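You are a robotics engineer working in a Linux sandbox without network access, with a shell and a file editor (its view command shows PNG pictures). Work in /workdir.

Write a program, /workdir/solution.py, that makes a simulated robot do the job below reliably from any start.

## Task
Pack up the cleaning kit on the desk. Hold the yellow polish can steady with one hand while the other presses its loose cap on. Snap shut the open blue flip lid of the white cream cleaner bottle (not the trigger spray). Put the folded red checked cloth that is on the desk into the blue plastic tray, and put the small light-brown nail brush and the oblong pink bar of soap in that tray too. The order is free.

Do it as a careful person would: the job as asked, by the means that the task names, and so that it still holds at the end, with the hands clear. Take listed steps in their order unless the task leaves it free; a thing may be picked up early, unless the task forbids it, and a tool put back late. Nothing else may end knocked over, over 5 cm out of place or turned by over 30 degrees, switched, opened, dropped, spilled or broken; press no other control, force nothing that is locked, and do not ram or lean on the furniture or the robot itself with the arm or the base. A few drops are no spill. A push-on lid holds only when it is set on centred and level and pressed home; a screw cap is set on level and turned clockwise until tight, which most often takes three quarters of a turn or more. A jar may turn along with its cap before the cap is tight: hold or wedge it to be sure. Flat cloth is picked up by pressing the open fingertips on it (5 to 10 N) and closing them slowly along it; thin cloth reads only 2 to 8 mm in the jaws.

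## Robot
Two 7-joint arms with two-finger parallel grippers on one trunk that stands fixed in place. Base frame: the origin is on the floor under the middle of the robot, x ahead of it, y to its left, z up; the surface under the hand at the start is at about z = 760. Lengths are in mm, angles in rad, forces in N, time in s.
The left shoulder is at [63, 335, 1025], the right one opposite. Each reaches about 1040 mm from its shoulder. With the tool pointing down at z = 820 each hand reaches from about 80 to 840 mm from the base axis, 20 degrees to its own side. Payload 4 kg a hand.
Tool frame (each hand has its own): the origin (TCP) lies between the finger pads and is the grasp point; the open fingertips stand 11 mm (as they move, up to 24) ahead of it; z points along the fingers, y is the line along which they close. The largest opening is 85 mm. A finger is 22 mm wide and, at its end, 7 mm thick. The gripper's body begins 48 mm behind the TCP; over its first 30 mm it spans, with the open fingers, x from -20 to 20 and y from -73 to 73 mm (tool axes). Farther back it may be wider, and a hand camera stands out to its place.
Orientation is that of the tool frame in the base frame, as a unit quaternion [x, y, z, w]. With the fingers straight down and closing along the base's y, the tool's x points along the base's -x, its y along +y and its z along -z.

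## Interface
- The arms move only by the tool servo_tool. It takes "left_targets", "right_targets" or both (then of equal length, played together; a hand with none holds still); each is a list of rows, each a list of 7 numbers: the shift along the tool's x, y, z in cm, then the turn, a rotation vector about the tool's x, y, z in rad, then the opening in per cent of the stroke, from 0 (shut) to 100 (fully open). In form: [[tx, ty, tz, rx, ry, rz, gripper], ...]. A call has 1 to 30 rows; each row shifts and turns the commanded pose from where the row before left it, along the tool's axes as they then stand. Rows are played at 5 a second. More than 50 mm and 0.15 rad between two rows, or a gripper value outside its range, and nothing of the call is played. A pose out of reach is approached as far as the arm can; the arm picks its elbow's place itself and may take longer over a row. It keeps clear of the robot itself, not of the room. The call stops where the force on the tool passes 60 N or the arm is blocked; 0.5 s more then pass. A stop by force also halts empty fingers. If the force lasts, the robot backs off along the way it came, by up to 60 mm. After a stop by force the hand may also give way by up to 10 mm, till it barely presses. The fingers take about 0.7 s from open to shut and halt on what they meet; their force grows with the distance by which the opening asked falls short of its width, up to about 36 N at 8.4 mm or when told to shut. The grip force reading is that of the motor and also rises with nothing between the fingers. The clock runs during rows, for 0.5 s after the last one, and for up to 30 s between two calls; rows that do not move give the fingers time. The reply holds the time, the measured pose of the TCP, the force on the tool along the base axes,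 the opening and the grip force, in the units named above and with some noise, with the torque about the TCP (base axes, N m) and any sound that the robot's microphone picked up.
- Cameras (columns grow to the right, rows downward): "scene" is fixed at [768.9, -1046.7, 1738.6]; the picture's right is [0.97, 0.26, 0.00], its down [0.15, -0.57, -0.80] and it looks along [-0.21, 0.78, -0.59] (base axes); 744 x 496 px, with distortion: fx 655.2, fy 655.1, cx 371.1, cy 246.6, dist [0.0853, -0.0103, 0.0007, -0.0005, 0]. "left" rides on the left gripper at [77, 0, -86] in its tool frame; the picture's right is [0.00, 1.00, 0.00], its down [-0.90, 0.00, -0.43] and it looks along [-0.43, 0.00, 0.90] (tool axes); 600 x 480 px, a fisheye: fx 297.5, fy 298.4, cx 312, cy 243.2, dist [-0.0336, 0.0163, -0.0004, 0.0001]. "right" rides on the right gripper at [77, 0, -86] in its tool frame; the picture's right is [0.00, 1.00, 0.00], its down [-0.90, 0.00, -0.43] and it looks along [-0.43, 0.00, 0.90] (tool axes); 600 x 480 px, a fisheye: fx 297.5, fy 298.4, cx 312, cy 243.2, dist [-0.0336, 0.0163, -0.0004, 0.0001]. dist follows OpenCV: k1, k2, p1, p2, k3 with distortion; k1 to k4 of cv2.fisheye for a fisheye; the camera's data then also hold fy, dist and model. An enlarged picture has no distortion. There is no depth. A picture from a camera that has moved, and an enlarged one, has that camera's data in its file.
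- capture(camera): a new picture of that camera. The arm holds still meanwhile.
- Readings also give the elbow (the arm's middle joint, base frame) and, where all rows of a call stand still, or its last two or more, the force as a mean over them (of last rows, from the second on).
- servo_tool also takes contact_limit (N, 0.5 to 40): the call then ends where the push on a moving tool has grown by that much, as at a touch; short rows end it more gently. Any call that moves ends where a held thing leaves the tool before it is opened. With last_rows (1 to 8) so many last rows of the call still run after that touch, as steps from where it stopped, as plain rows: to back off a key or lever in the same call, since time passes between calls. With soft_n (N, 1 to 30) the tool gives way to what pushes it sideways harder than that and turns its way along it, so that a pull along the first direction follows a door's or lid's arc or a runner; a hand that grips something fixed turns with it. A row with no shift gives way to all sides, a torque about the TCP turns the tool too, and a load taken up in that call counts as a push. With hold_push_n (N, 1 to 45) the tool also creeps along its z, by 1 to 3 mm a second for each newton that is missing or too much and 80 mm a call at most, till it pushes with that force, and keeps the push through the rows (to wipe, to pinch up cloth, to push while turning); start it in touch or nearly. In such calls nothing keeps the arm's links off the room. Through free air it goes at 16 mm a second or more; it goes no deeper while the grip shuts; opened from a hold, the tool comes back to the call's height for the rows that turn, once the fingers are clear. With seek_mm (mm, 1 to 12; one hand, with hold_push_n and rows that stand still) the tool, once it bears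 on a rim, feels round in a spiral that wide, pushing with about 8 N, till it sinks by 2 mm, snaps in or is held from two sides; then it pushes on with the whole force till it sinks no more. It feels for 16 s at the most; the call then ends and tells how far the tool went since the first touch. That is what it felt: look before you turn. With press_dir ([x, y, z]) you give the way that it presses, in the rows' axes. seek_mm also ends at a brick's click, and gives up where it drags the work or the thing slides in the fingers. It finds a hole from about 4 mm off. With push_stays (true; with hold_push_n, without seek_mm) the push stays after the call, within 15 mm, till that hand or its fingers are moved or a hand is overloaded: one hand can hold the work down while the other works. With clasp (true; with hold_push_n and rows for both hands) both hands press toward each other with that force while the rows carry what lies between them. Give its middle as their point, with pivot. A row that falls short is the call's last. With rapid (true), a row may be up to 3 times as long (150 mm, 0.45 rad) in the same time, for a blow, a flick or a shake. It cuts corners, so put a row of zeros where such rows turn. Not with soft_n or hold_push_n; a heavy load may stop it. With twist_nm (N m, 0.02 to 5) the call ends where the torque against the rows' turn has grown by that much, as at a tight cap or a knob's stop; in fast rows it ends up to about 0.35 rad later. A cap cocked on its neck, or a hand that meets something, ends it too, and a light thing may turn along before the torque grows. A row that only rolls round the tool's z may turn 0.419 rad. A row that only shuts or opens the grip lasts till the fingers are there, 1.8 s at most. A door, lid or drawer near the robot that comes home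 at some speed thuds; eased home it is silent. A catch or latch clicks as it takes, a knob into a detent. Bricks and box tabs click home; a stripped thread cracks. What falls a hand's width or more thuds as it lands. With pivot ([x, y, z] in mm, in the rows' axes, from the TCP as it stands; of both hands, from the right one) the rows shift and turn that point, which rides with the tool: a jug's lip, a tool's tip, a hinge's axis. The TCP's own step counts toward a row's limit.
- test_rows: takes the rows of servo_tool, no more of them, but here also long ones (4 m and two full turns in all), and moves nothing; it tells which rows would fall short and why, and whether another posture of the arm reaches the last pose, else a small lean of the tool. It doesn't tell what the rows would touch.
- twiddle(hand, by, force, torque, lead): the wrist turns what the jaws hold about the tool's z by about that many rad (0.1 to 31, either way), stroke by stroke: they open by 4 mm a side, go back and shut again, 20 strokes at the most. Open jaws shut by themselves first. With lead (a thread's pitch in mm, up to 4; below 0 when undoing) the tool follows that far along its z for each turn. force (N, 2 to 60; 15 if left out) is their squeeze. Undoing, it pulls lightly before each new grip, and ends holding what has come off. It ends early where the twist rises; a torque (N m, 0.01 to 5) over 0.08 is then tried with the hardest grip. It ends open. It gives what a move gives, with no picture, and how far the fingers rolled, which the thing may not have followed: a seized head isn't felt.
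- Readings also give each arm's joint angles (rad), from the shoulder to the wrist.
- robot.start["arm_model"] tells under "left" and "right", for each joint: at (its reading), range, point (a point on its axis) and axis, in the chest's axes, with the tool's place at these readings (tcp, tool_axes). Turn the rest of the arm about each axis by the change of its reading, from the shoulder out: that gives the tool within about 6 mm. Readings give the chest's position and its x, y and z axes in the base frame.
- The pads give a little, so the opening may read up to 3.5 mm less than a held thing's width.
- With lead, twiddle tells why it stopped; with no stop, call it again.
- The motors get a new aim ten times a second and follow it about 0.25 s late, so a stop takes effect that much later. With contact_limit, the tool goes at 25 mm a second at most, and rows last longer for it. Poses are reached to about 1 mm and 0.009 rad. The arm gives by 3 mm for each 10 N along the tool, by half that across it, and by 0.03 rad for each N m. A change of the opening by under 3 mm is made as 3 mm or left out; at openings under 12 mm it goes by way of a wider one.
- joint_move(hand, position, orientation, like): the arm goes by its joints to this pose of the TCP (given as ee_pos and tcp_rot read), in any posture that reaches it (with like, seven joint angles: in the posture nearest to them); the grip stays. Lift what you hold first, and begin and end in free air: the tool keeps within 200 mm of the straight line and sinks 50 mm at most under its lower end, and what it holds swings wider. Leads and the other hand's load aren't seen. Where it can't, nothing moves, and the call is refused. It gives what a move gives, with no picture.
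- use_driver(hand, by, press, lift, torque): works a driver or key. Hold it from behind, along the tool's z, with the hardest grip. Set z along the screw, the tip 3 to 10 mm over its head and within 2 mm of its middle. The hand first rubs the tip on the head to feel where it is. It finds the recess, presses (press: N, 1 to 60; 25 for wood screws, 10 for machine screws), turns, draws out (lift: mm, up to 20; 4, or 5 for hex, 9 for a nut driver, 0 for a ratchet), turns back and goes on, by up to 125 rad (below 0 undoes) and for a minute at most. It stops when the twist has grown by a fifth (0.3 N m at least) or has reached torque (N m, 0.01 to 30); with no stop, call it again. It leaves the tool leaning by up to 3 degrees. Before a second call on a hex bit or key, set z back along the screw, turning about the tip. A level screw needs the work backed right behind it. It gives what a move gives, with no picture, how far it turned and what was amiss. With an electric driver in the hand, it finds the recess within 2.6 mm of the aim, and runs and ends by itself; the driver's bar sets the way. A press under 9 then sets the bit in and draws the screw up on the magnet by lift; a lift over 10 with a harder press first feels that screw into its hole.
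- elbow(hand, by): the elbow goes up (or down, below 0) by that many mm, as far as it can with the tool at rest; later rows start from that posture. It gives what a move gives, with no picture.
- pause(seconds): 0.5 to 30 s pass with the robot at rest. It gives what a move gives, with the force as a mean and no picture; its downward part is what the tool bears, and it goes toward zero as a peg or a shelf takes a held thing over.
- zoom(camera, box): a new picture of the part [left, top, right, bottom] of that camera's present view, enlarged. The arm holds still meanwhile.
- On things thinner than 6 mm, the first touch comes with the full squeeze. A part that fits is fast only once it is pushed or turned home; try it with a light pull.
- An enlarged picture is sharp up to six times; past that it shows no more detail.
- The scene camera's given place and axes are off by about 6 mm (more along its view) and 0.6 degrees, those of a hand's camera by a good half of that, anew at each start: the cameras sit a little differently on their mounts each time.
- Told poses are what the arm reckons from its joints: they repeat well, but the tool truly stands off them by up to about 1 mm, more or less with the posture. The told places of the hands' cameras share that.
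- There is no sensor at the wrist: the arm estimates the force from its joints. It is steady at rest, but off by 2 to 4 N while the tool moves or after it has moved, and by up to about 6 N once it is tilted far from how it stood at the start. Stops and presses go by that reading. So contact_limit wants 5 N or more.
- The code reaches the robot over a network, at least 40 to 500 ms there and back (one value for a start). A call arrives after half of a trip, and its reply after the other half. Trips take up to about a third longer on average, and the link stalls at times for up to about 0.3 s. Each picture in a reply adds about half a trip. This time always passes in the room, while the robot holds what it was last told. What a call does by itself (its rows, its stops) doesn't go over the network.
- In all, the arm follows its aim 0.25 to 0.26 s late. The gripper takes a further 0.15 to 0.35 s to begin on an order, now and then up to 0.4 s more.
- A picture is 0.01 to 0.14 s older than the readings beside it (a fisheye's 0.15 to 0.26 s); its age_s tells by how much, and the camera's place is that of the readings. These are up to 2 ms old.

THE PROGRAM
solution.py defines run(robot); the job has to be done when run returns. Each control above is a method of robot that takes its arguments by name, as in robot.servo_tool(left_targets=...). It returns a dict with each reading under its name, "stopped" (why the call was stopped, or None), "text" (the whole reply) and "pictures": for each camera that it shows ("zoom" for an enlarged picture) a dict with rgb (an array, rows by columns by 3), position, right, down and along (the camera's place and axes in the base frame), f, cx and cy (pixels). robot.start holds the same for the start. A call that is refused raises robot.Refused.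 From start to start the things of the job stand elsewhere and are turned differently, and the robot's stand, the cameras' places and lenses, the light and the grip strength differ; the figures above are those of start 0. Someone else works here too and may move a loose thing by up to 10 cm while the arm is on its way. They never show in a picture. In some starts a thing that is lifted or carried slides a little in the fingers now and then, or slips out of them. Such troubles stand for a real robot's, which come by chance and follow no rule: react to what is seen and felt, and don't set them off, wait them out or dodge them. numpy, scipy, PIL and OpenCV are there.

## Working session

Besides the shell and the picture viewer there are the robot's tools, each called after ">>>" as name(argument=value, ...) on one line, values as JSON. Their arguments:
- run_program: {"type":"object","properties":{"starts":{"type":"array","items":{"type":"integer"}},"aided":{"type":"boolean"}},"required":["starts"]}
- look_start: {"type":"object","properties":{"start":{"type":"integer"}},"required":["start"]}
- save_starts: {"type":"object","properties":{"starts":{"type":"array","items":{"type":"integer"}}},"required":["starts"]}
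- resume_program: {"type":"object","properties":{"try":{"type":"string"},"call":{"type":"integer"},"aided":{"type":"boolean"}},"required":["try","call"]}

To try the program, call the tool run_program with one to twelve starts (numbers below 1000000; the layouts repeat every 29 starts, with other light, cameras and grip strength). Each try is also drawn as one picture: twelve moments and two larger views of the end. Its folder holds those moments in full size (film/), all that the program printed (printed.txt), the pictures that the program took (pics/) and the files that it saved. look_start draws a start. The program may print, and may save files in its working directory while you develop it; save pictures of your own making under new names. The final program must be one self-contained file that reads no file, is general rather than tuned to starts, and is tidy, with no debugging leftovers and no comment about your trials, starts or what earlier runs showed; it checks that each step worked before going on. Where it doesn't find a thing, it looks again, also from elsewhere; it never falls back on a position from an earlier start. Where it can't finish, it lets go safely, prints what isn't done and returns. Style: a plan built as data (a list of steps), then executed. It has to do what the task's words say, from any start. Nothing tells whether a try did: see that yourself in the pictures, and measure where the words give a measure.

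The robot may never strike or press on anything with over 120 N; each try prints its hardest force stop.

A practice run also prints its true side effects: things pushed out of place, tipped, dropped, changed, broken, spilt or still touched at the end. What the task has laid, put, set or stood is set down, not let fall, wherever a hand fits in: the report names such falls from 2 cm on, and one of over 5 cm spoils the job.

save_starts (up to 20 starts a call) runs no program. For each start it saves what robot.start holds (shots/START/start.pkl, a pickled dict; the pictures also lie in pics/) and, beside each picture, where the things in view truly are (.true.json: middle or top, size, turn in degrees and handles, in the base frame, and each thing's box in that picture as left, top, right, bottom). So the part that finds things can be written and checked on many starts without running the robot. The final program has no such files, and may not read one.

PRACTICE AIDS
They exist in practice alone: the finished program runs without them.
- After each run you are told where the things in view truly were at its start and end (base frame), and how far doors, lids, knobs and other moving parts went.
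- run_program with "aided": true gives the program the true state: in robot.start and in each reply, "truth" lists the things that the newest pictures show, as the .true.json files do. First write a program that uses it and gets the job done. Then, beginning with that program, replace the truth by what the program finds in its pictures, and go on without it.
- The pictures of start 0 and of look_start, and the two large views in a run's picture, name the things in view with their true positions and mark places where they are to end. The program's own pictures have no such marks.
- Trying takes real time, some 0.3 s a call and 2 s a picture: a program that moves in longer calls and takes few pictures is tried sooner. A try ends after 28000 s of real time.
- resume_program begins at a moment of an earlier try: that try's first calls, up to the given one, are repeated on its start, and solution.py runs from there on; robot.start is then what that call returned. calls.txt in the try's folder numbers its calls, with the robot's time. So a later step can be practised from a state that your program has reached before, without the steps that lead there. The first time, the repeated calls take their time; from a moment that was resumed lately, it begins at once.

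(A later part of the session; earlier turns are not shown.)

```bash
cd /workdir; cat dev/build.sh; wc -l dev/p*.py; cat dev/p5_desk.py
```

```text
#!/bin/bash
cd /workdir
cat dev/p1_base.py dev/p2_vision.py dev/p4_clutter.py dev/p3_arm.py dev/p5_desk.py dev/p6_skills.py > dev/final.py
if [ "$1" = "final" ]; then cp dev/final.py solution.py; else cat dev/final.py dev/debug.py $1 > solution.py; fi
python3 -c "import ast;ast.parse(open('solution.py').read())" && wc -l dev/final.py
  254 dev/p1_base.py
  367 dev/p2_vision.py
  164 dev/p3_arm.py
   47 dev/p4_clutter.py
  228 dev/p5_desk.py
  691 dev/p6_skills.py
    9 dev/pt2.py
   19 dev/pt3.py
   16 dev/pt4.py
   29 dev/pt5.py
   57 dev/ptest.py
   35 dev/pw.py
 1916 total


# --------------------------------------------------------------------------- what is known, and getting about

ALOFT = DESK + 370                      # high enough over everything for a hand to swing freely


def station(x, y, heading, pitch):
    return Pose(np.array([x, y, ALOFT]), facing(rad(heading), rad(pitch)))


RESTS = {DOWN: {"left": station(540, 480, -5, 14), "right": station(540, -480, 5, 14)},
         LEVEL: {"left": station(700, 380, 4, 88), "right": station(700, -380, -4, 88)}}
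LOOKOUTS = [("right", station(440, -340, 5, 36)), ("left", station(440, 120, -5, 36)),
            ("left", station(640, 300, 0, 28)), ("right", station(640, -140, 5, 28))]
MORE_LOOKOUTS = [("right", station(400, -200, 20, 8)), ("left", station(400, 260, -20, 8)),
                 ("right", station(730, -300, 10, 32)), ("left", station(730, 90, -15, 36))]
KINDS = ("can", "cap", "bottle", "tray", "cloth", "soap", "brush")
# Balls (x, y, z, radius) round a thing that hangs in the fingers, in its own axes.
FILLINGS = {"soap": [(x, y, 15, 19) for x in (-26, 0, 26) for y in (-12, 12)],
            "brush": [(x, 0, 18, 23) for x in (-30, -10, 10, 30)],
            "cap": [(0, 0, 26, 37)], "can": [(0, 0, z, 31) for z in (31, 65, 100, 135, 168)],
            "cloth": [(0, 0, -20, 55), (-50, 0, -55, 55), (50, 0, -55, 55)]}


def filling(thing, grasp):
    """The balls round a thing, in the axes of the tool that takes it."""
    balls = np.array(FILLINGS[thing.kind], float)
    return np.column_stack([(thing.shaped(balls[:, :3]) - grasp.p) @ grasp.R, balls[:, 3]])


def ways_out(side, pose):
    """Poses round and above one, turned as it is or squarely away from the shoulder."""
    ahead, across, rise, square = grid([60, 0, -80, -160], [-110, 0, 110], [0, 25, 65, 130, 200, 280], [False, True])
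    points = pose.p + np.column_stack([ahead, across, rise]) @ spin(2, bearing(side, pose.p)).T
    squared = facing(bearing(side, points), max(pose.attitude()[1], rad(25)))
    return Pose(points, np.where(square[:, None, None], squared, pose.R))


class Desk:
    """The arms, the things as last seen, and the ways between them."""

    def __init__(self, robot):
        self.robot = robot
        self.arms = {side: Arm(robot, side) for side in SIDES}
        self.things = {}
        self.unsure = set(KINDS)        # the things whose places call for a fresh look
        self.handled = set()            # the things that have been lifted, and so may have fallen over
        self.clutter = None
        self.fastened = set()           # the things whose lid or cap has snapped home
        self.can_home = None            # where the can stood before it was first shifted

    def other(self, arm):
        return next(each for each in self.arms.values() if each is not arm)

    # ---- seeing

    def look(self, arm):
        picture = self.robot.capture(camera=arm.side)["pictures"][arm.side]
        if arm.mount is None:
            view = View(picture)
            arm.tint, arm.mount = view.tint, mount_error(view, arm.pose)
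        return View(picture, arm.tint, np.vstack([each.balls() for each in self.arms.values()]), arm.pose.R @ arm.mount)

    def note(self, kind, views, near=None):
        """Find a thing in the views and keep its place; returns it, or None.  It takes more than one
        view to tell which way up a thing has fallen."""
        others = [each for each in self.things.values() if each.kind != kind]
        thing = find(kind, views, others, near, fallen=kind in self.handled and len(views) > 1)
        if thing:
            self.things[kind] = thing
            self.unsure.discard(kind)
        return thing

    def sight(self, kind, views):
        """The thing, found anew round where it was."""
        thing = self.note(kind, views, self.things[kind])
        if not thing:
            raise Trouble(f"the {kind} is not where it was")
        return thing

    def confirm(self, arm, kind, tolerance):
        """Make sure by one look that a thing is still where several views showed it."""
        before = self.things[kind]
        if np.linalg.norm(self.sight(kind, [self.look(arm)]).foot - before.foot) > tolerance:
            raise Moved(f"the {kind} is not quite where it was")
        self.things[kind] = before

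    def tour(self, lookouts):
        views = []
        for side, pose in lookouts:
            self.travel(self.arms[side], pose)
            views.append(self.look(self.arms[side]))
        return views

    def inspect(self, arm, kind):
        """The thing, found anew from three sides and from as near as is safe."""
        thing = self.things[kind]
        top = thing.foot + thing.size[2] * UP
        pitch, turn, depth = grid(rad([12, 27, 42]), rad([0, -30, 30]), [100, 150, 200, 260, 330])
        R = facing(bearing(arm.side, top) + turn, pitch)
        views = []
        for across in (115, 0, -115):
            poses = Pose(top + R @ [-55, across, 0], R).backed(depth[:, None])
            cost = self.rate(arm.side, [poses], STROKE, other=self.other(arm).balls(), least=25)
            cost += depth / 50 + pitch + np.abs(turn)
            pose, = cheapest(zip(cost, poses), f"the {kind} can't be seen from near")
            views += self.tour([(arm.side, pose)])
        return self.sight(kind, views)

    def survey(self, wanted):
        """Look over the whole desk and take stock, from further places where a wanted thing stays hidden."""
        views = self.tour(LOOKOUTS)
        for kind in KINDS[2:] if "can" in self.fastened else KINDS:
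            self.note(kind, views, self.things.get(kind))
        missing = [kind for kind in wanted if kind in self.unsure]
        more = self.tour(MORE_LOOKOUTS) if missing else []
        for kind in missing:
            if not self.note(kind, views + more):
                self.note(kind, more)
        self.clutter = self.clutter or Clutter(views, self.things.values())

    def locate(self, kinds):
        if self.unsure.intersection(kinds):
            for arm in self.arms.values():
                self.park(arm)
            self.survey(kinds)
        for kind in self.unsure.intersection(kinds):
            raise Trouble(f"the {kind} is nowhere to be seen")
        for kind in self.handled.intersection(kinds):
            arm = self.nearer_arm(kind)
            self.park(self.other(arm))
            self.inspect(arm, kind)

    # ---- judging poses

    def clearance(self, balls, skip=(), other=None):
        """For each set of balls, its least gap to the things, the clutter and the other arm's balls."""
        centres, radii = balls[..., :3], balls[..., 3]
        gaps = [distance(thing, centres) for kind, thing in self.things.items() if kind not in skip]
        gaps.append(radii + 20 + 10 * (centres[..., 2] - radii - DESK))   # fingertips may all but touch the desk
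        if self.clutter:
            gaps.append(self.clutter.distance(centres))
        if other is not None:
            apart = cdist(centres.reshape(-1, 3), other[:, :3]) - other[:, 3]
            gaps.append(apart.min(axis=1).reshape(radii.shape) - 8)
        return (np.min(gaps, axis=0) - radii).min(axis=-1)

    def rate(self, side, stages, opening, skip=(), other=None, wrist=DOWN, least=6):
        """A cost for each candidate, whose poses are given stage by stage; endless for those that won't do."""
        cost = np.max([strain(side, poses, wrist) for poses in stages], axis=0)
        fit = np.isfinite(cost)
        if fit.any():
            gap = np.min([self.clearance(arm_balls(side, each[fit], opening), skip, other) for each in stages], axis=0)
            cost[fit] += np.where(gap < least, np.inf, (np.maximum(28 - gap, 0) / 12) ** 2)
        return cost

    # ---- getting about

    def route(self, arm, goal):
        """A short clear way to a pose, as a list of corners: one near its start, one near its end, and the end."""
        other = self.other(arm).balls()

        def gaps_at(poses):
            return self.clearance(arm_balls(arm.side, poses, min(arm.width, STROKE), arm.load), other=other)

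        def length(start, end):
            far, angle = start.gap(end)
            return np.maximum(far, 250 * angle)

        def toll(start, end, count):
            poses = start.toward(end, count)
            _, joints, far = posture(arm.side, poses)
            gaps = gaps_at(poses)
            smooth = np.abs(np.diff(joints, axis=0)).max(axis=-1) < 0.6
            sound = smooth & (in_reach(joints, far, 0) & (gaps > least))[1:]
            risk = np.maximum(3.5 - gaps / 10, 0) ** 2 + (arm.load is not None) * ((poses.p[..., 2] - DESK) / 120) ** 2
            return np.where(sound.all(axis=0), length(start, end) * (1 + risk.mean(axis=0)), np.inf)

        least = min(8, gaps_at(arm.pose[None])[0] - 2, gaps_at(goal[None])[0] - 2)
        outs, ins = ways_out(arm.side, arm.pose), ways_out(arm.side, goal)
        i, j = grid(np.arange(len(outs.p)), np.arange(len(ins.p)))
        ends = toll(arm.pose[None], outs, 14)[i] + toll(goal[None], ins, 14)[j]
        bound = ends + length(outs[i], ins[j])
        order = np.argsort(bound)[:np.isfinite(bound).sum()]
        best, lowest = None, np.inf
        for batch in np.array_split(order, len(order) // 30 + 1):
            if not len(batch) or bound[batch[0]] > 0.85 * lowest:
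                break
            cost = ends[batch] + toll(outs[i[batch]], ins[j[batch]], 32)
            if cost.min() < lowest:
                best, lowest = batch[np.argmin(cost)], cost.min()
        if best is None:
            raise Trouble(f"there is no clear way for the {arm.side} hand")
        return outs[i[best]], ins[j[best]], goal

    def travel(self, arm, goal):
        """Take a hand to a pose; the wrist changes its bend high up at the hand's resting place."""
        now, then = (DOWN if posture(arm.side, pose)[1][5] > 0 else LEVEL for pose in (arm.pose, goal))
        if now != then:
            self.travel(arm, RESTS[now][arm.side])
            arm.swing(RESTS[then][arm.side])
        if max(arm.pose.gap(goal)[0], 100 * arm.pose.gap(goal)[1]) > 2:
            arm.move(*self.route(arm, goal), step=35 if arm.load is None else 25)
        if goal.p[2] >= ALOFT and np.abs(arm.joints - posture(arm.side, goal)[1]).max() > 0.4:
            arm.swing(goal)

    def park(self, arm):
        self.travel(arm, RESTS[DOWN][arm.side])

    def nearer_arm(self, kind):
        return min(self.arms.values(), key=lambda arm: np.linalg.norm(self.things[kind].foot - shoulder(arm.side)))

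    def close_in(self, arm, kind, grasp, distances):
        """Go up to a grasp along the fingers, looking from each distance; returns the grasp as it came to be."""
        self.travel(arm, grasp.backed(distances[0]))
        for back in (*distances[1:], 0):
            before, view = self.things[kind], self.look(arm)
            after = self.sight(kind, [view])
            if kind == "can":
                after.foot[:2] = yellow_edge(view, (before.foot + after.foot) / 2 + BAND[1] * UP, begins=False)[:2]
            turn = wrapped(after.yaw - before.yaw, math.pi) if kind in ("soap", "brush") or after.tipped else 0.0
            grasp = Pose(after.foot + spin(2, turn) @ (grasp.p - before.foot), spin(2, turn) @ grasp.R)
            gap = self.clearance(arm_balls(arm.side, grasp[None], arm.asked), (kind,), self.other(arm).balls())[0]
            if np.linalg.norm(after.foot - before.foot) > 20 or abs(turn) > 0.3 or gap < 1:
                raise Moved(f"the {kind} is not quite where it was")
            arm.creep(grasp.backed(back))
        return grasp
```

```bash
cd /workdir; cat dev/p6_skills.py | head -420
```

```text
# --------------------------------------------------------------------------- taking and setting down

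HELD_WIDTHS = {"soap": (25, 63), "brush": (29, 41), "cap": (49, 60), "can": (52, 61), "cloth": (1.5, 40)}
PRESSES = (12, 20, 28, 36, 45, 54)
OPENINGS = {"soap": STROKE, "brush": 72}


def approach(grasps, farthest=90):
    return [grasps, grasps.backed(farthest / 2), grasps.backed(farthest)]


def picking(grasps):
    return approach(grasps) + [grasps.raised(45)]


def holds(arm, kind):
    low, high = HELD_WIDTHS[kind]
    return low < arm.width < high


def check_hold(arm, kind):
    if not holds(arm, kind):
        raise Trouble(f"the {kind} is not in the {arm.side} hand, whose jaws read {arm.width:.0f} mm")


def lift(desk, arm, thing, height):
    """Raise the thing that the jaws have shut on, and check that it comes along."""
    check_hold(arm, thing.kind)
    arm.held, arm.load, arm.source = thing.kind, filling(thing, arm.pose), arm.pose
    del desk.things[thing.kind]
    desk.unsure.add(thing.kind)
    desk.handled.add(thing.kind)
    arm.move(arm.pose.raised(height), step=15)
    check_hold(arm, thing.kind)


def lower_to_touch(arm, height):
    """Sink until something bears the load, expected with the TCP at this height.  A touch that
    comes early counts only if it comes again."""
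    for _ in range(4):
        top = arm.pose.p[2]
        touched = arm.sink(max(top - height, 0) + 10, 6, step=3)
        if not touched or arm.pose.p[2] < height + 3 or top - arm.pose.p[2] < 3:
            return touched
    return True


def release(arm, opening):
    arm.grip(opening)
    arm.held = arm.load = None


def press_home(arm, forces):
    """Press down harder and harder until something is heard to snap; tells whether it was."""
    down = -UP @ arm.pose.R
    for force in forces:
        if arm.snapped:
            break
        if force <= MOST_PUSH:
            arm.play([arm.row()] * 6, hold_push_n=force, press_dir=down.tolist())
        else:
            step = down * force * GIVE / 8
            arm.play([arm.row(step)] * 8 + [arm.row()] * 3 + [arm.row(-step)] * 8)
    return arm.snapped


def tip_on(point, R, lead=0.0):
    """Poses that put the lowest edge of the shut fingertips on a point; lead picks a place along that edge."""
    edge = stacked(-11 * np.tanh(30 * R[..., 2, 0]), lead, fingertip(0))
    return Pose(point - (R @ edge[..., None])[..., 0], R)


def hand_off(arm):
    arm.move(arm.pose.raised(65), step=15)
    arm.grip(STROKE)


# --------------------------------------------------------------------------- holding the can

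CAN_GRIP = 118.0                        # the height over its foot at which it is held


def can_plan(desk, price, limit=np.inf):
    """The best option (cost, arm, grasp, shift) under a limit for holding the can and carrying it to
    where price(arm, pose, can) is low."""
    can = desk.things["can"]
    options = []
    for side, arm in desk.arms.items():
        headings = bearing(side, can.foot) + rad(np.arange(-72, 73, 12))
        holds = turned_about(can.foot + CAN_GRIP * UP, facing(headings, rad(85)))
        costs = desk.rate(side, approach(holds, 120), STROKE, ("can",), wrist=LEVEL)
        for i in np.flatnonzero(np.isfinite(costs)):
            options.append((costs[i], arm, holds[i], np.zeros(3)))
            options += [(costs[i] + 3 + far / 50, arm, holds[i], spin(2, rad(way)) @ [far, 0, 0])
                        for far in (45, 90, 140, 200) for way in range(0, 360, 30)]
    best = (np.inf,)
    for cost, arm, hold, shift in sorted(options, key=cost_of):
        if cost < limit and can_way_is_clear(desk, arm, hold, shift):
            stretch = max(posture(arm.side, hold.shifted(shift))[2] - 680, 0) / 8
            total = cost + stretch + price(arm, hold.shifted(shift), replace(can, foot=can.foot + shift))
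            if total < limit:
                best, limit = (total, arm, hold, shift), total
    return best


def can_way_is_clear(desk, arm, hold, shift, least=12):
    """Whether the can may be carried by this shift, and the hand then be drawn back from it."""
    if not shift.any():
        return True
    way = hold.toward(hold.shifted(shift), 9)
    gaps = desk.clearance(arm_balls(arm.side, way.raised(6), STROKE, filling(desk.things["can"], hold)), ("can",))
    return (np.isfinite(strain(arm.side, way[1:], LEVEL)).all() and gaps.min() > min(least, gaps[0] - 1)
            and desk.clutter.edge_distance(way.p)[-1] > 50 and retreat(desk, arm, way[-1], least) >= 60)


def retreat(desk, arm, hold, least=4):
    """How far the open hand can back away from the can."""
    way = hold.toward(hold.backed(120), 9)
    clear = desk.clearance(arm_balls(arm.side, way, STROKE), ("can", "cap")) > least
    return 15 * np.cumprod(clear[1:]).sum()


def take_can(desk, arm, hold):
    desk.park(desk.other(arm))
    desk.close_in(arm, "can", hold, (120, 60))
    arm.grip(0)
    check_hold(arm, "can")
    arm.held = "can"
    desk.things["can"] = Thing("can", np.array([*arm.pose.p[:2], DESK]))


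def carry_can(desk, arm, shift):
    """Carry the can just clear of the desk and stand it down again, still held."""
    if not shift.any():
        return
    start = arm.pose
    if desk.can_home is None:
        desk.can_home = desk.things["can"].foot
    arm.move(start.raised(7), start.raised(7).shifted(shift), step=10)
    desk.things["can"] = Thing("can", np.array([*arm.pose.p[:2], DESK]))
    lower_to_touch(arm, start.p[2])
    check_hold(arm, "can")


def leave_can(desk, arm):
    release(arm, STROKE)
    arm.move(arm.pose.backed(retreat(desk, arm, arm.pose)), step=15)


# --------------------------------------------------------------------------- making room for a grasp

def with_room(desk, planner):
    """The cheapest of a planner's options (cost, arm, pose, ...), after standing the can aside if it is in the way."""
    def best():
        return min(planner(), key=cost_of, default=(np.inf,))

    choice = best()
    if choice[0] < 3 or "can" not in desk.things:
        return choice
    can = desk.things.pop("can")
    freer = best()
    desk.things["can"] = can
    if choice[0] <= freer[0] + 3:
        return choice
    balls = np.vstack([arm_balls(freer[1].side, pose, STROKE) for pose in approach(freer[2])])

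    def in_the_way(arm, pose, can):
        return 0 if (distance(can, balls[:, :3]) - balls[:, 3]).min() > 30 else np.inf

    plan = can_plan(desk, in_the_way)
    if not np.isfinite(plan[0]):
        return choice
    _, holder, hold, shift = plan
    take_can(desk, holder, hold)
    carry_can(desk, holder, shift)
    leave_can(desk, holder)
    return best()


def touch_top(desk, thing, shift=0.0):
    """Let shut fingertips down on a thing's top, with room to shift them; returns the arm, and whether they met it."""
    pitch, heading, aside = grid(rad([0, 15, 30, 45]), rad(np.arange(0, 360, 15)), [0, -9, 9])
    tops = tip_on(thing.placed(stacked(0, aside, thing.size[2])), facing(heading, pitch))

    def options():
        for side, arm in desk.arms.items():
            cost = desk.rate(side, [tops.raised(60), tops, tops.shifted(shift)], 0, (thing.kind,), least=2)
            cost += desk.rate(side, [tops.raised(60)], STROKE) + pitch + np.abs(aside) / 6
            yield cost.min(), arm, tops[np.argmin(cost)]

    arm, top = cheapest([with_room(desk, options)], f"the {thing.kind} is out of reach")
    desk.park(desk.other(arm))
    desk.travel(arm, top.raised(60))
    arm.grip(0)
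    return arm, lower_to_touch(arm, top.p[2])


def drag_clear(desk, kind):
    """Slide a thing that no grasp reaches out to where it has more room, by its top or, if that is open, by its rim."""
    thing = desk.things[kind]
    far, way = grid([30, 55, 80, 110], rad(np.arange(0, 360, 15)))
    shifts = far[:, None] * spin(2, way)[..., 0]
    balls = filling(thing, Pose(-8 * UP, np.eye(3)))
    gaps = desk.clearance(balls + np.linspace(0, stacked(*shifts.T, 0), 8)[:, :, None], (kind,))
    rolls = (np.abs(np.cos(way - thing.yaw)) > 0.55) & (kind == "cap" and thing.tipped > 0)
    inland = desk.clutter.edge_distance(thing.foot + shifts) > 70
    clear = (gaps.min(axis=0) > min(gaps[0, 0] - 1, 5)) & inland & ~rolls
    cost = np.maximum(70 - gaps[-1], 0) / 5 + far / 50 + np.maximum(thing.foot[0] + shifts[:, 0] - 760, 0) / 15
    shift, = cheapest(zip(cost[clear], shifts[clear]), f"no grasp reaches the {kind}")
    arm, touched = touch_top(desk, thing, shift)
    pressing = {"hold_push_n": 7, "press_dir": (-UP @ arm.pose.R).tolist()}
    arm.follow([arm.pose.shifted(shift)], 6, **(pressing if touched else {"contact_limit": 10}))
    hand_off(arm)
    desk.things[kind] = replace(thing, foot=thing.foot + shift)
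    raise Moved(f"the {kind} had to be drawn out first")


def within_reach(desk, kind, planner):
    """A planner's best choice of grasp on a thing; where there is none, the thing is drawn out for another try."""
    cost, *choice = with_room(desk, planner)
    if not np.isfinite(cost):
        desk.handled.add(kind)
        drag_clear(desk, kind)
    return choice


# --------------------------------------------------------------------------- the flip lid

def lid_stroke(bottle, R, angles):
    """Poses whose fingertips lie on the back of the lid when it stands open by these angles.  They
    work outward from its middle to its front as it comes down."""
    lead = -7 * np.sign(R[..., 1] @ bottle.axes[:, 0])
    levers = np.interp(angles, rad([0, 45]), [36, 29])
    return [tip_on(bottle.placed(HINGE + spin(1, angle) @ [-lever, 0, LID_TOP + 3]), R, lead)
            for angle, lever in zip(angles, levers)]


def shut_lid(desk):
    """Swing the lid over with the shut fingertips and press it until it clicks."""
    arm = desk.nearer_arm("bottle")
    desk.park(desk.other(arm))
    bottle = desk.inspect(arm, "bottle")
    angles = np.linspace(min(max(bottle.lid + rad(32), rad(112)), rad(170)), 0, 12)
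    R = facing(*grid(bottle.yaw + rad([90, -90]), rad([0, 15, 30])))
    stroke = lid_stroke(bottle, R, angles)
    cost = desk.rate(arm.side, [stroke[0].raised(55), stroke[0], stroke[-1]], 0, ("bottle",), desk.other(arm).balls())
    R, = cheapest(zip(cost + 2 * R[:, 2, 0], R), "the flip lid is out of reach")
    stroke = lid_stroke(bottle, R, angles)
    desk.travel(arm, stroke[0].raised(55))
    desk.confirm(arm, "bottle", 10)
    arm.grip(0)
    arm.creep(stroke[0])
    arm.snapped = False
    arm.follow(stroke[1:], 3, contact_limit=15)
    clicked = arm.pose.gap(stroke[-1])[0] < 8 and press_home(arm, PRESSES)
    hand_off(arm)
    if desk.inspect(arm, "bottle").lid < rad(40) and clicked:
        desk.fastened.add("bottle")


# --------------------------------------------------------------------------- filling the tray

FLOOR = 3.0                             # the tray's floor stands this far over the desk
GATHERED = (170, 135, 42)               # size of the cloth once it has been pinched up and set down


def in_tray(desk, kind):
    if kind in desk.unsure or "tray" not in desk.things:
        return False
    thing = desk.things[kind]
    return plan_distance(desk.things["tray"].local(thing.foot), TRAY_FLOOR, 12) < (-45 if kind == "cloth" else -5)


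def berth(desk, side, thing, grasp, opening, near=None):
    """The best place in the tray for a thing that is taken by this grasp, if need be near an earlier
    choice: its cost, the tool's pose and the thing as it will lie."""
    tray = desk.things["tray"]
    heading, pitch = grasp.attitude()
    x, y, yaw = grid(np.arange(-102, 103, 12.0), np.arange(-80, 81, 10.0), tray.yaw + rad(np.arange(0, 360, 15)))
    feet = tray.placed(stacked(x, y, FLOOR))
    edges = Pose(feet, spin(2, yaw)).carry(ring(*thing.size[:2], thing.corner, 10)[::2])
    room = -plan_distance(tray.local(edges), TRAY_FLOOR, 12).max(axis=1)
    x, y, yaw, feet, edges, room = (each[room > 0] for each in (x, y, yaw, feet, edges, room))
    poses = Pose(feet + spin(2, yaw - heading) @ (grasp.p - thing.foot), facing(yaw, pitch))
    cost = desk.rate(side, [poses, poses.raised(75)], opening, (thing.kind, "cloth"), least=4)
    cost += np.maximum(8 - room, 0) / 8 - np.abs(x) / 40 + np.abs(y) / (30 if thing.kind == "cloth" else -60)
    for kind in ("cloth", "soap", "brush"):
        if kind != thing.kind and kind in desk.things:
            gap = distance(desk.things[kind], np.concatenate([edges, feet[:, None]], axis=1)).min(axis=1)
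            cost += np.maximum(12 - gap, 0) / 3 + np.where((gap < 3) & ("cloth" not in (kind, thing.kind)), np.inf, 0)
    far, angle = (near or grasp).gap(poses)
    best = np.argmin(cost + (far / 100 + angle) * (1 if near else 0.1))
    return cost[best], poses[best], replace(thing, foot=feet[best], yaw=thing.yaw + yaw[best] - heading)


def carry_to_tray(desk, arm, thing, grasp, opening, height):
    """Bring the held thing to this height over its place in the tray; returns the pose to set it down at."""
    pose = None
    for _ in range(4):
        tray = desk.things["tray"]
        pose, laid = cheapest([berth(desk, arm.side, thing, grasp, opening, pose)], f"no room for the {thing.kind}")
        desk.travel(arm, pose.raised(height))
        check_hold(arm, thing.kind)
        seen = desk.sight("tray", [desk.look(each) for each in desk.arms.values()])
        if np.linalg.norm(seen.foot - tray.foot) < 8 and abs(wrapped(seen.yaw - tray.yaw, math.pi)) < 0.06:
            return pose, laid
    raise Trouble("the tray does not stay put")


def leave_in_tray(desk, arm, laid, opening):
    """Let go, rise and see where the thing lies."""
    release(arm, opening)
    arm.move(arm.pose.raised(75), step=15)
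    desk.things[laid.kind] = laid
    arm.grip(STROKE)
    desk.inspect(arm, laid.kind)


def cloth_pinch(desk):
    """The best arm and pinch: in the cloth's middle, or as near it as leaves the fingers room."""
    cloth = desk.things["cloth"]
    x, y, turn = grid(*[np.arange(-75, 76, 15)] * 2, rad(np.arange(0, 360, 15)))
    spots = stacked(x, y, 45)
    on = plan_distance(spots, np.divide(cloth.size[:2], 2), 40) < -22
    grasps = Pose(cloth.placed(spots[on]), facing(cloth.yaw + turn[on], 0))
    price = (np.hypot(x, y) / 15 + 2 * np.abs(np.sin(2 * turn)))[on]
    options = []
    for side, arm in desk.arms.items():
        cost = price + desk.rate(side, approach(grasps, 120) + [grasps.raised(-30)], STROKE, ("cloth",), least=15)
        options += zip(cost + np.linalg.norm(cloth.foot - shoulder(side)) / 200, itertools.repeat(arm), grasps)
    return cheapest(options, "the cloth is out of reach")


def pinch(arm):
    """Shut the fingers slowly while their tips bear on the cloth; where they lose it, press again and go on."""
    for _ in range(6):
        arm.asked = min(arm.width, STROKE)
        arm.play([arm.row()] * 3, hold_push_n=8)
        rows = []
        for arm.asked in np.linspace(arm.asked, 0, int(arm.asked / 4) + 2)[1:]:
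            rows.append(arm.row())
        if not arm.play(rows + rows[-1:] * 3, hold_push_n=8):
            return


def stow_cloth(desk):
    """Pinch the cloth up and let it down into one end of the tray."""
    arm, grasp = cloth_pinch(desk)
    hang = 170 + np.linalg.norm((grasp.p - desk.things["cloth"].foot)[:2])
    desk.park(desk.other(arm))
    desk.travel(arm, grasp.backed(130))
    for back in (50, 0):
        if "cloth" not in desk.handled:  # one look can't place a rumpled cloth
            desk.confirm(arm, "cloth", 40)
        arm.creep(grasp.backed(back))
    if not lower_to_touch(arm, DESK + 16):
        raise Trouble("the fingertips did not meet the cloth")
    pinch(arm)
    grasp = Pose(np.array([*arm.pose.p[:2], DESK + 34]), arm.pose.R)
    cloth = Thing("cloth", np.array([*arm.pose.p[:2], DESK]), grasp.attitude()[0], extent=GATHERED)
    lift(desk, arm, cloth, hang)
    pose, laid = carry_to_tray(desk, arm, cloth, grasp, 50, hang + 15)
    arm.follow([pose], 15, contact_limit=8)
    check_hold(arm, "cloth")
    leave_in_tray(desk, arm, laid, 50)


def bar_grasps(desk, thing):
    """The best option (cost, arm, grasp) across an oblong thing, if there is any.  The jaws may stand
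    askew to it: it turns to them as they shut."""
    width, height = thing.size[1], thing.size[2] - (15 if thing.kind == "soap" else 11)
    flip, skew, pitch, bank, slide = grid([0, 180], range(-27, 28, 9), [0, 12, 24, 34, 44, 54],
                                          [-8, 0, 8], [-14, 0, 14])
    R = facing(thing.yaw + rad(flip + skew), rad(pitch), rad(bank))
    tips = np.array([(x, y, fingertip(width)) for x in (-10, 10) for y in (-width / 2 - 6, width / 2 + 6)])
    short = 2 - height - (R[:, 2] @ tips.T).min(axis=1)
    grasps = Pose(thing.placed(stacked(slide, 0, height)), R).backed((short / -R[:, 2, 2])[:, None])
    price = (skew / 18) ** 2 + np.abs(bank) / 5 + np.abs(slide) / 14 + (pitch / 55) ** 2
    options = []
    for side, arm in desk.arms.items():
        cost = price + desk.rate(side, picking(grasps), OPENINGS[thing.kind], (thing.kind,))
        for tilt in np.unique(pitch):
            best = np.argmin(np.where(pitch == tilt, cost, np.inf))
            if pitch[best] == tilt:
                options.append((cost[best], arm, grasps[best]))
    for option in sorted(options, key=cost_of):
        if np.isfinite(option[0]) and np.isfinite(berth(desk, option[1].side, thing, option[2], width + 14)[0]):
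            return [option]
    return []


def stow_bar(desk, kind):
    """Take the soap or the brush and set it down on the tray's floor."""
    arm, grasp = within_reach(desk, kind, partial(bar_grasps, desk, desk.things[kind]))
    desk.park(desk.other(arm))
    arm.grip(OPENINGS[kind])
    grasp = desk.close_in(arm, kind, grasp, (90, 40))
    arm.grip(0)
    thing = desk.things[kind]
    thing = replace(thing, yaw=thing.yaw + wrapped(grasp.attitude()[0] - thing.yaw, math.pi))
    lift(desk, arm, thing, 45)
    opening = arm.width + 14
    pose, laid = carry_to_tray(desk, arm, thing, grasp, opening, 75)
    arm.follow([pose.raised(20)], 5, contact_limit=10)
    lower_to_touch(arm, pose.p[2])
    leave_in_tray(desk, arm, laid, opening)


# --------------------------------------------------------------------------- the cap

CAP_GRIP = 34.0                         # the height over its rim at which it is held for capping
CAP_TURN = 30.0                         # and the height at which it is held for moving, however it lies
CAP_SQUEEZE = 47.0                      # an opening that holds the thin cap without crushing it
AWKWARD = 12                            # a cost of capping over which the cap is first stood elsewhere
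# Pairs of pitches, in degrees, at which the cap may be taken and set down.
QUARTER_TURNS = [(-45, 30), (-30, 45), (-15, 58)]
NO_TURNS = [(pitch, pitch) for pitch in (-15, 0, 15, 30, 45)]
```

```bash
cd /workdir; sed -n 420,700p dev/p6_skills.py
```

```text
def cap_is_upright(desk):
    """Feel for the closed end on top of the cap."""
    cap = desk.things["cap"]
    if cap.tipped:
        return False
    arm, touched = touch_top(desk, cap)
    hand_off(arm)
    return touched


def free_spots(desk):
    """Places for the middle of the cap that have room round them."""
    spots = level(DESK + CAP_TURN, (420, 860), (-400, 420), 40).reshape(-1, 3)
    room = desk.clearance(stacked(*spots.T, 0)[:, None], ("cap",))
    return spots[(room > 75) & (desk.clutter.edge_distance(spots) > 90)]


def best_spot(desk, side, spots, pitches):
    """The best option (cost, spot, heading) for reaching one of these spots at all these pitches."""
    index, heading = grid(np.arange(len(spots)), rad(np.arange(0, 360, 20)))
    stages = [stage for pitch in pitches for stage in approach(Pose(spots[index], facing(heading, pitch)))]
    far = np.linalg.norm(spots[index] - desk.things["cap"].foot, axis=1)
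    cost = desk.rate(side, stages, STROKE, ("cap",)) + far / 200
    return min(zip(cost, spots[index], heading), key=cost_of, default=(np.inf, None, None))


def cap_moves(desk, spots, turns, closed=None):
    """Options (cost, arm, grasp, last pose) for taking the cap at one pitch and setting it down on a spot
    at another.  The end toward the camera rises as the pitch grows."""
    cap = desk.things["cap"]
    headings = rad(np.arange(0, 360, 9))
    skew = np.abs(wrapped(headings - cap.yaw - math.pi / 2, math.pi)) * cap.tipped
    for (side, arm), pitches in itertools.product(desk.arms.items(), rad(turns)):
        spot_cost, spot, heading = best_spot(desk, side, spots, pitches)
        for first, second in (pitches, pitches[::-1]) if np.isfinite(spot_cost) else ():
            grasps = turned_about(cap.foot + CAP_TURN * UP, facing(headings, first))
            cost = spot_cost + (skew / 0.3) ** 2 + desk.rate(side, picking(grasps), STROKE, ("cap",))
            wrong_way = closed is not None and np.cos(headings - closed) * (second - first) < 0
            cost[(skew > 0.5) | wrong_way] = np.inf
            yield cost.min(), arm, grasps[np.argmin(cost)], Pose(spot, facing(heading, second))


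def take_cap(desk, arm, grasp):
    desk.close_in(arm, "cap", grasp, (90, 45))
    arm.grip(CAP_SQUEEZE)
    lift(desk, arm, desk.things["cap"], 45)


def move_cap(desk, spots, turns, closed=None):
    """Set the cap down on one of these spots.  Takes and returns the heading of a lying cap's closed
    end, where that is known."""
    stood = not desk.things["cap"].tipped
    arm, grasp, goal = within_reach(desk, "cap", partial(cap_moves, desk, spots, turns, closed))
    desk.park(desk.other(arm))
    take_cap(desk, arm, grasp)
    desk.travel(arm, goal.raised(45))
    lower_to_touch(arm, goal.p[2] + 3)
    check_hold(arm, "cap")
    release(arm, STROKE)
    arm.move(arm.pose.backed(90), step=15)
    heading, pitch = goal.attitude()
    laid = stood and abs(pitch - grasp.attitude()[1]) > rad(45)
    desk.things["cap"] = Thing("cap", goal.p - CAP_TURN * UP, heading + math.pi / 2, tipped=int(laid))
    lies = desk.inspect(arm, "cap").tipped and laid
    return heading + math.pi * (pitch < grasp.attitude()[1]) if lies else None


def right_cap(desk):
    """Stand a cap that may have fallen over on its rim again."""
    closed = None
    for _ in range(5):
        if cap_is_upright(desk):
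            return
        closed = move_cap(desk, free_spots(desk), QUARTER_TURNS, closed)
    raise Trouble("the cap can't be stood on its rim")


def capping(desk, side, can, holder_balls):
    """The cost of the best way to cap the held can, the grasp on the cap and the pose that seats it."""
    heading, pitch = np.meshgrid(rad(np.arange(0, 360, 15)), rad([0, 12, 22, 31, 39, 46]))
    R = facing(heading.ravel(), pitch.ravel())
    picks = turned_about(desk.things["cap"].foot + CAP_GRIP * UP, R)
    seats = picks.shifted(can.foot + CAP_SEAT * UP - desk.things["cap"].foot)
    seat_cost = desk.rate(side, [seats, seats.raised(55)], STROKE, ("cap", "can"), holder_balls).reshape(pitch.shape)
    if not np.isfinite(seat_cost).any():
        return np.inf, None, None
    can_balls = np.column_stack([can.foot + np.array(FILLINGS["can"])[:, :3], np.array(FILLINGS["can"])[:, 3] - 6])
    pick_cost = desk.rate(side, picking(picks), STROKE, ("cap", "can"),
                          np.vstack([holder_balls, can_balls])).reshape(pitch.shape)
    total = pick_cost.min(axis=1) + seat_cost.min(axis=1) + (pitch[:, 0] / rad(40)) ** 2
    row = np.argmin(total)
    pick, seat = (row * pitch.shape[1] + np.argmin(cost[row]) for cost in (pick_cost, seat_cost))
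    return total[row], picks[pick], seats[seat]


def capping_plan(desk, limit=np.inf):
    """The best option (cost, arm, grasp, shift) for holding the can while the other hand caps it."""
    def price(arm, pose, can):
        return cost_of(capping(desk, desk.other(arm).side, can, arm_balls(arm.side, pose, SIZES["can"][0])))

    return can_plan(desk, price, limit)


def handier_spots(desk, limit):
    """The spots from which capping would cost least, if that is less than this."""
    cap, spots, costs = desk.things["cap"], free_spots(desk), []
    for spot in spots:
        desk.things["cap"] = Thing("cap", spot - CAP_TURN * UP)
        costs.append(cost_of(capping_plan(desk, limit)))
        limit = min(limit, costs[-1] + 1)
    desk.things["cap"] = cap
    return spots[np.less(costs, limit)]


def centre_cap(desk, holder, capper):
    """Steer the cap over the can by the holding hand's camera; returns how far it has to sink."""
    hang = -CAP_GRIP * UP
    for _ in range(5):
        check_hold(capper, "cap")
        view = desk.look(holder)
        seat = yellow_edge(view, desk.things["can"].foot + BAND[1] * UP, begins=False) + (CAP_SEAT - BAND[1]) * UP
        hang = yellow_edge(view, capper.pose.p + hang, begins=True) - capper.pose.p
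        way = seat - capper.pose.p - hang
        if np.linalg.norm(way[:2]) < 1.6:
            return -way[2]
        capper.move(capper.pose.shifted(way * [1, 1, 0]), step=5)
    raise Trouble("the cap can't be centred over the can")


def set_cap_on(desk, holder, capper, seat):
    """Let the held cap down over the can's dome until it sits on its seat."""
    desk.travel(capper, seat.raised(55))
    for _ in range(3):
        capper.move(Pose(np.array([*capper.pose.p[:2], seat.p[2] + 37]), seat.R), step=8)
        seated = capper.pose.p[2] - centre_cap(desk, holder, capper)
        capper.snapped = False
        if lower_to_touch(capper, seated) and capper.pose.p[2] < seated + 6:
            return check_hold(capper, "cap")
    capper.move(capper.pose.raised(40), step=8)
    raise Trouble("the cap does not sit down on the can")


def press_cap(desk, capper):
    """Press the cap by its sides and, if that is not enough, on its top.  If it won't snap on, take it off again."""
    seated, load = capper.pose, capper.load
    if press_home(capper, PRESSES[:2]):
        desk.fastened.add("can")
    release(capper, STROKE)
    capper.move(seated.raised(55), step=12)
    if "can" not in desk.fastened:
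        capper.grip(0)
        top = tip_on(desk.things["can"].foot + (CAP_SEAT + SIZES["cap"][2]) * UP, seated.R)
        capper.move(top.raised(15), step=10)
        if lower_to_touch(capper, top.p[2]) and press_home(capper, PRESSES[1:]):
            desk.fastened.add("can")
        capper.move(top.raised(40), step=12)
        capper.grip(STROKE)
    if "can" not in desk.fastened:
        capper.creep(seated)
        capper.grip(CAP_SQUEEZE)
        capper.held, capper.load = "cap", load
        capper.move(seated.raised(55), step=8)
        raise Trouble("the cap did not snap on")


def cap_can(desk):
    """Hold the can with one hand; with the other set the cap on and press it home."""
    if "cap" in desk.handled:
        right_cap(desk)
    plan = capping_plan(desk)
    spots = handier_spots(desk, cost_of(plan) - 3) if cost_of(plan) > AWKWARD else ()
    if len(spots):
        move_cap(desk, spots, NO_TURNS)
        right_cap(desk)
        plan = capping_plan(desk)
    holder, hold, shift = cheapest([plan], "the can can't be held where it is needed")
    capper = desk.other(holder)
    take_can(desk, holder, hold)
    carry_can(desk, holder, shift)
    can = desk.things["can"]
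    grasp, seat = cheapest([capping(desk, capper.side, can, holder.balls())], "the cap can't be brought to the can")
    take_cap(desk, capper, grasp)
    set_cap_on(desk, holder, capper, seat)
    press_cap(desk, capper)
    desk.park(capper)
    if desk.can_home is not None:
        shifts = np.linspace(desk.can_home - can.foot, 0, 8)
        carry_can(desk, holder, next(each for each in shifts if can_way_is_clear(desk, holder, holder.pose, each, 4)))
    desk.things["cap"] = Thing("cap", desk.things["can"].foot + CAP_SEAT * UP)
    leave_can(desk, holder)


# --------------------------------------------------------------------------- the job

def get_ready(desk):
    """Turn both hands' cameras toward the desk and take stock of it."""
    for side, pose in LOOKOUTS[:2]:
        desk.arms[side].swing(pose)
    desk.survey(KINDS)


def put_back(desk, arm):
    """Bring the held thing over the place it was taken from."""
    desk.travel(arm, arm.source.raised(170 if arm.held == "cloth" else 45))


def let_go(desk, arm):
    """After trouble: set down whatever is held, and open the jaws clear of it."""
    if arm.held == "can":
        leave_can(desk, arm)
    if arm.held and holds(arm, arm.held):
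        attempt(desk, put_back, arm)
    if arm.held and holds(arm, arm.held):
        lower_to_touch(arm, arm.source.p[2])
        release(arm, arm.width + 20)
        arm.move(arm.pose.raised(70), step=15)
    release(arm, STROKE)


@dataclass
class Step:
    what: str
    needs: tuple                        # the things whose places it has to know
    do: callable
    done: callable


def stowing(kind, name, do):
    return Step(f"put the {name} in the tray", (kind, "tray"), do, partial(in_tray, kind=kind))


PLAN = [
    Step("look over the desk", (), get_ready, lambda desk: desk.clutter is not None),
    Step("snap the flip lid shut", ("bottle",), shut_lid, lambda desk: "bottle" in desk.fastened),
    stowing("cloth", "cloth", stow_cloth),
    stowing("soap", "soap", partial(stow_bar, kind="soap")),
    stowing("brush", "nail brush", partial(stow_bar, kind="brush")),
    Step("press the cap on the can", ("can", "cap"), cap_can, lambda desk: "can" in desk.fastened),
]
ROUNDS, TRIES = 2, 4


def attempt(desk, action, subject):
    """Returns the trouble that the action ran into, if any."""
    try:
        return action(desk, subject)
    except (Trouble, desk.robot.Refused) as trouble:
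        print(trouble)
        return trouble


def carry_out(desk, step):
    desk.locate(step.needs)
    if not step.done(desk):
        step.do(desk)


def run(robot):
    desk = Desk(robot)
    for step in PLAN * ROUNDS:
        for _ in range(TRIES):
            trouble = None if step.done(desk) else attempt(desk, carry_out, step)
            if trouble:
                desk.unsure.update(() if isinstance(trouble, Moved) else step.needs)
                for arm in sorted(desk.arms.values(), key=lambda each: each.held == "can"):
                    attempt(desk, let_go, arm)
    for arm in desk.arms.values():
        attempt(desk, Desk.park, arm)
    undone = [step.what for step in PLAN if not step.done(desk)]
    print("Not done: " + "; ".join(undone) if undone else "All done.")
```

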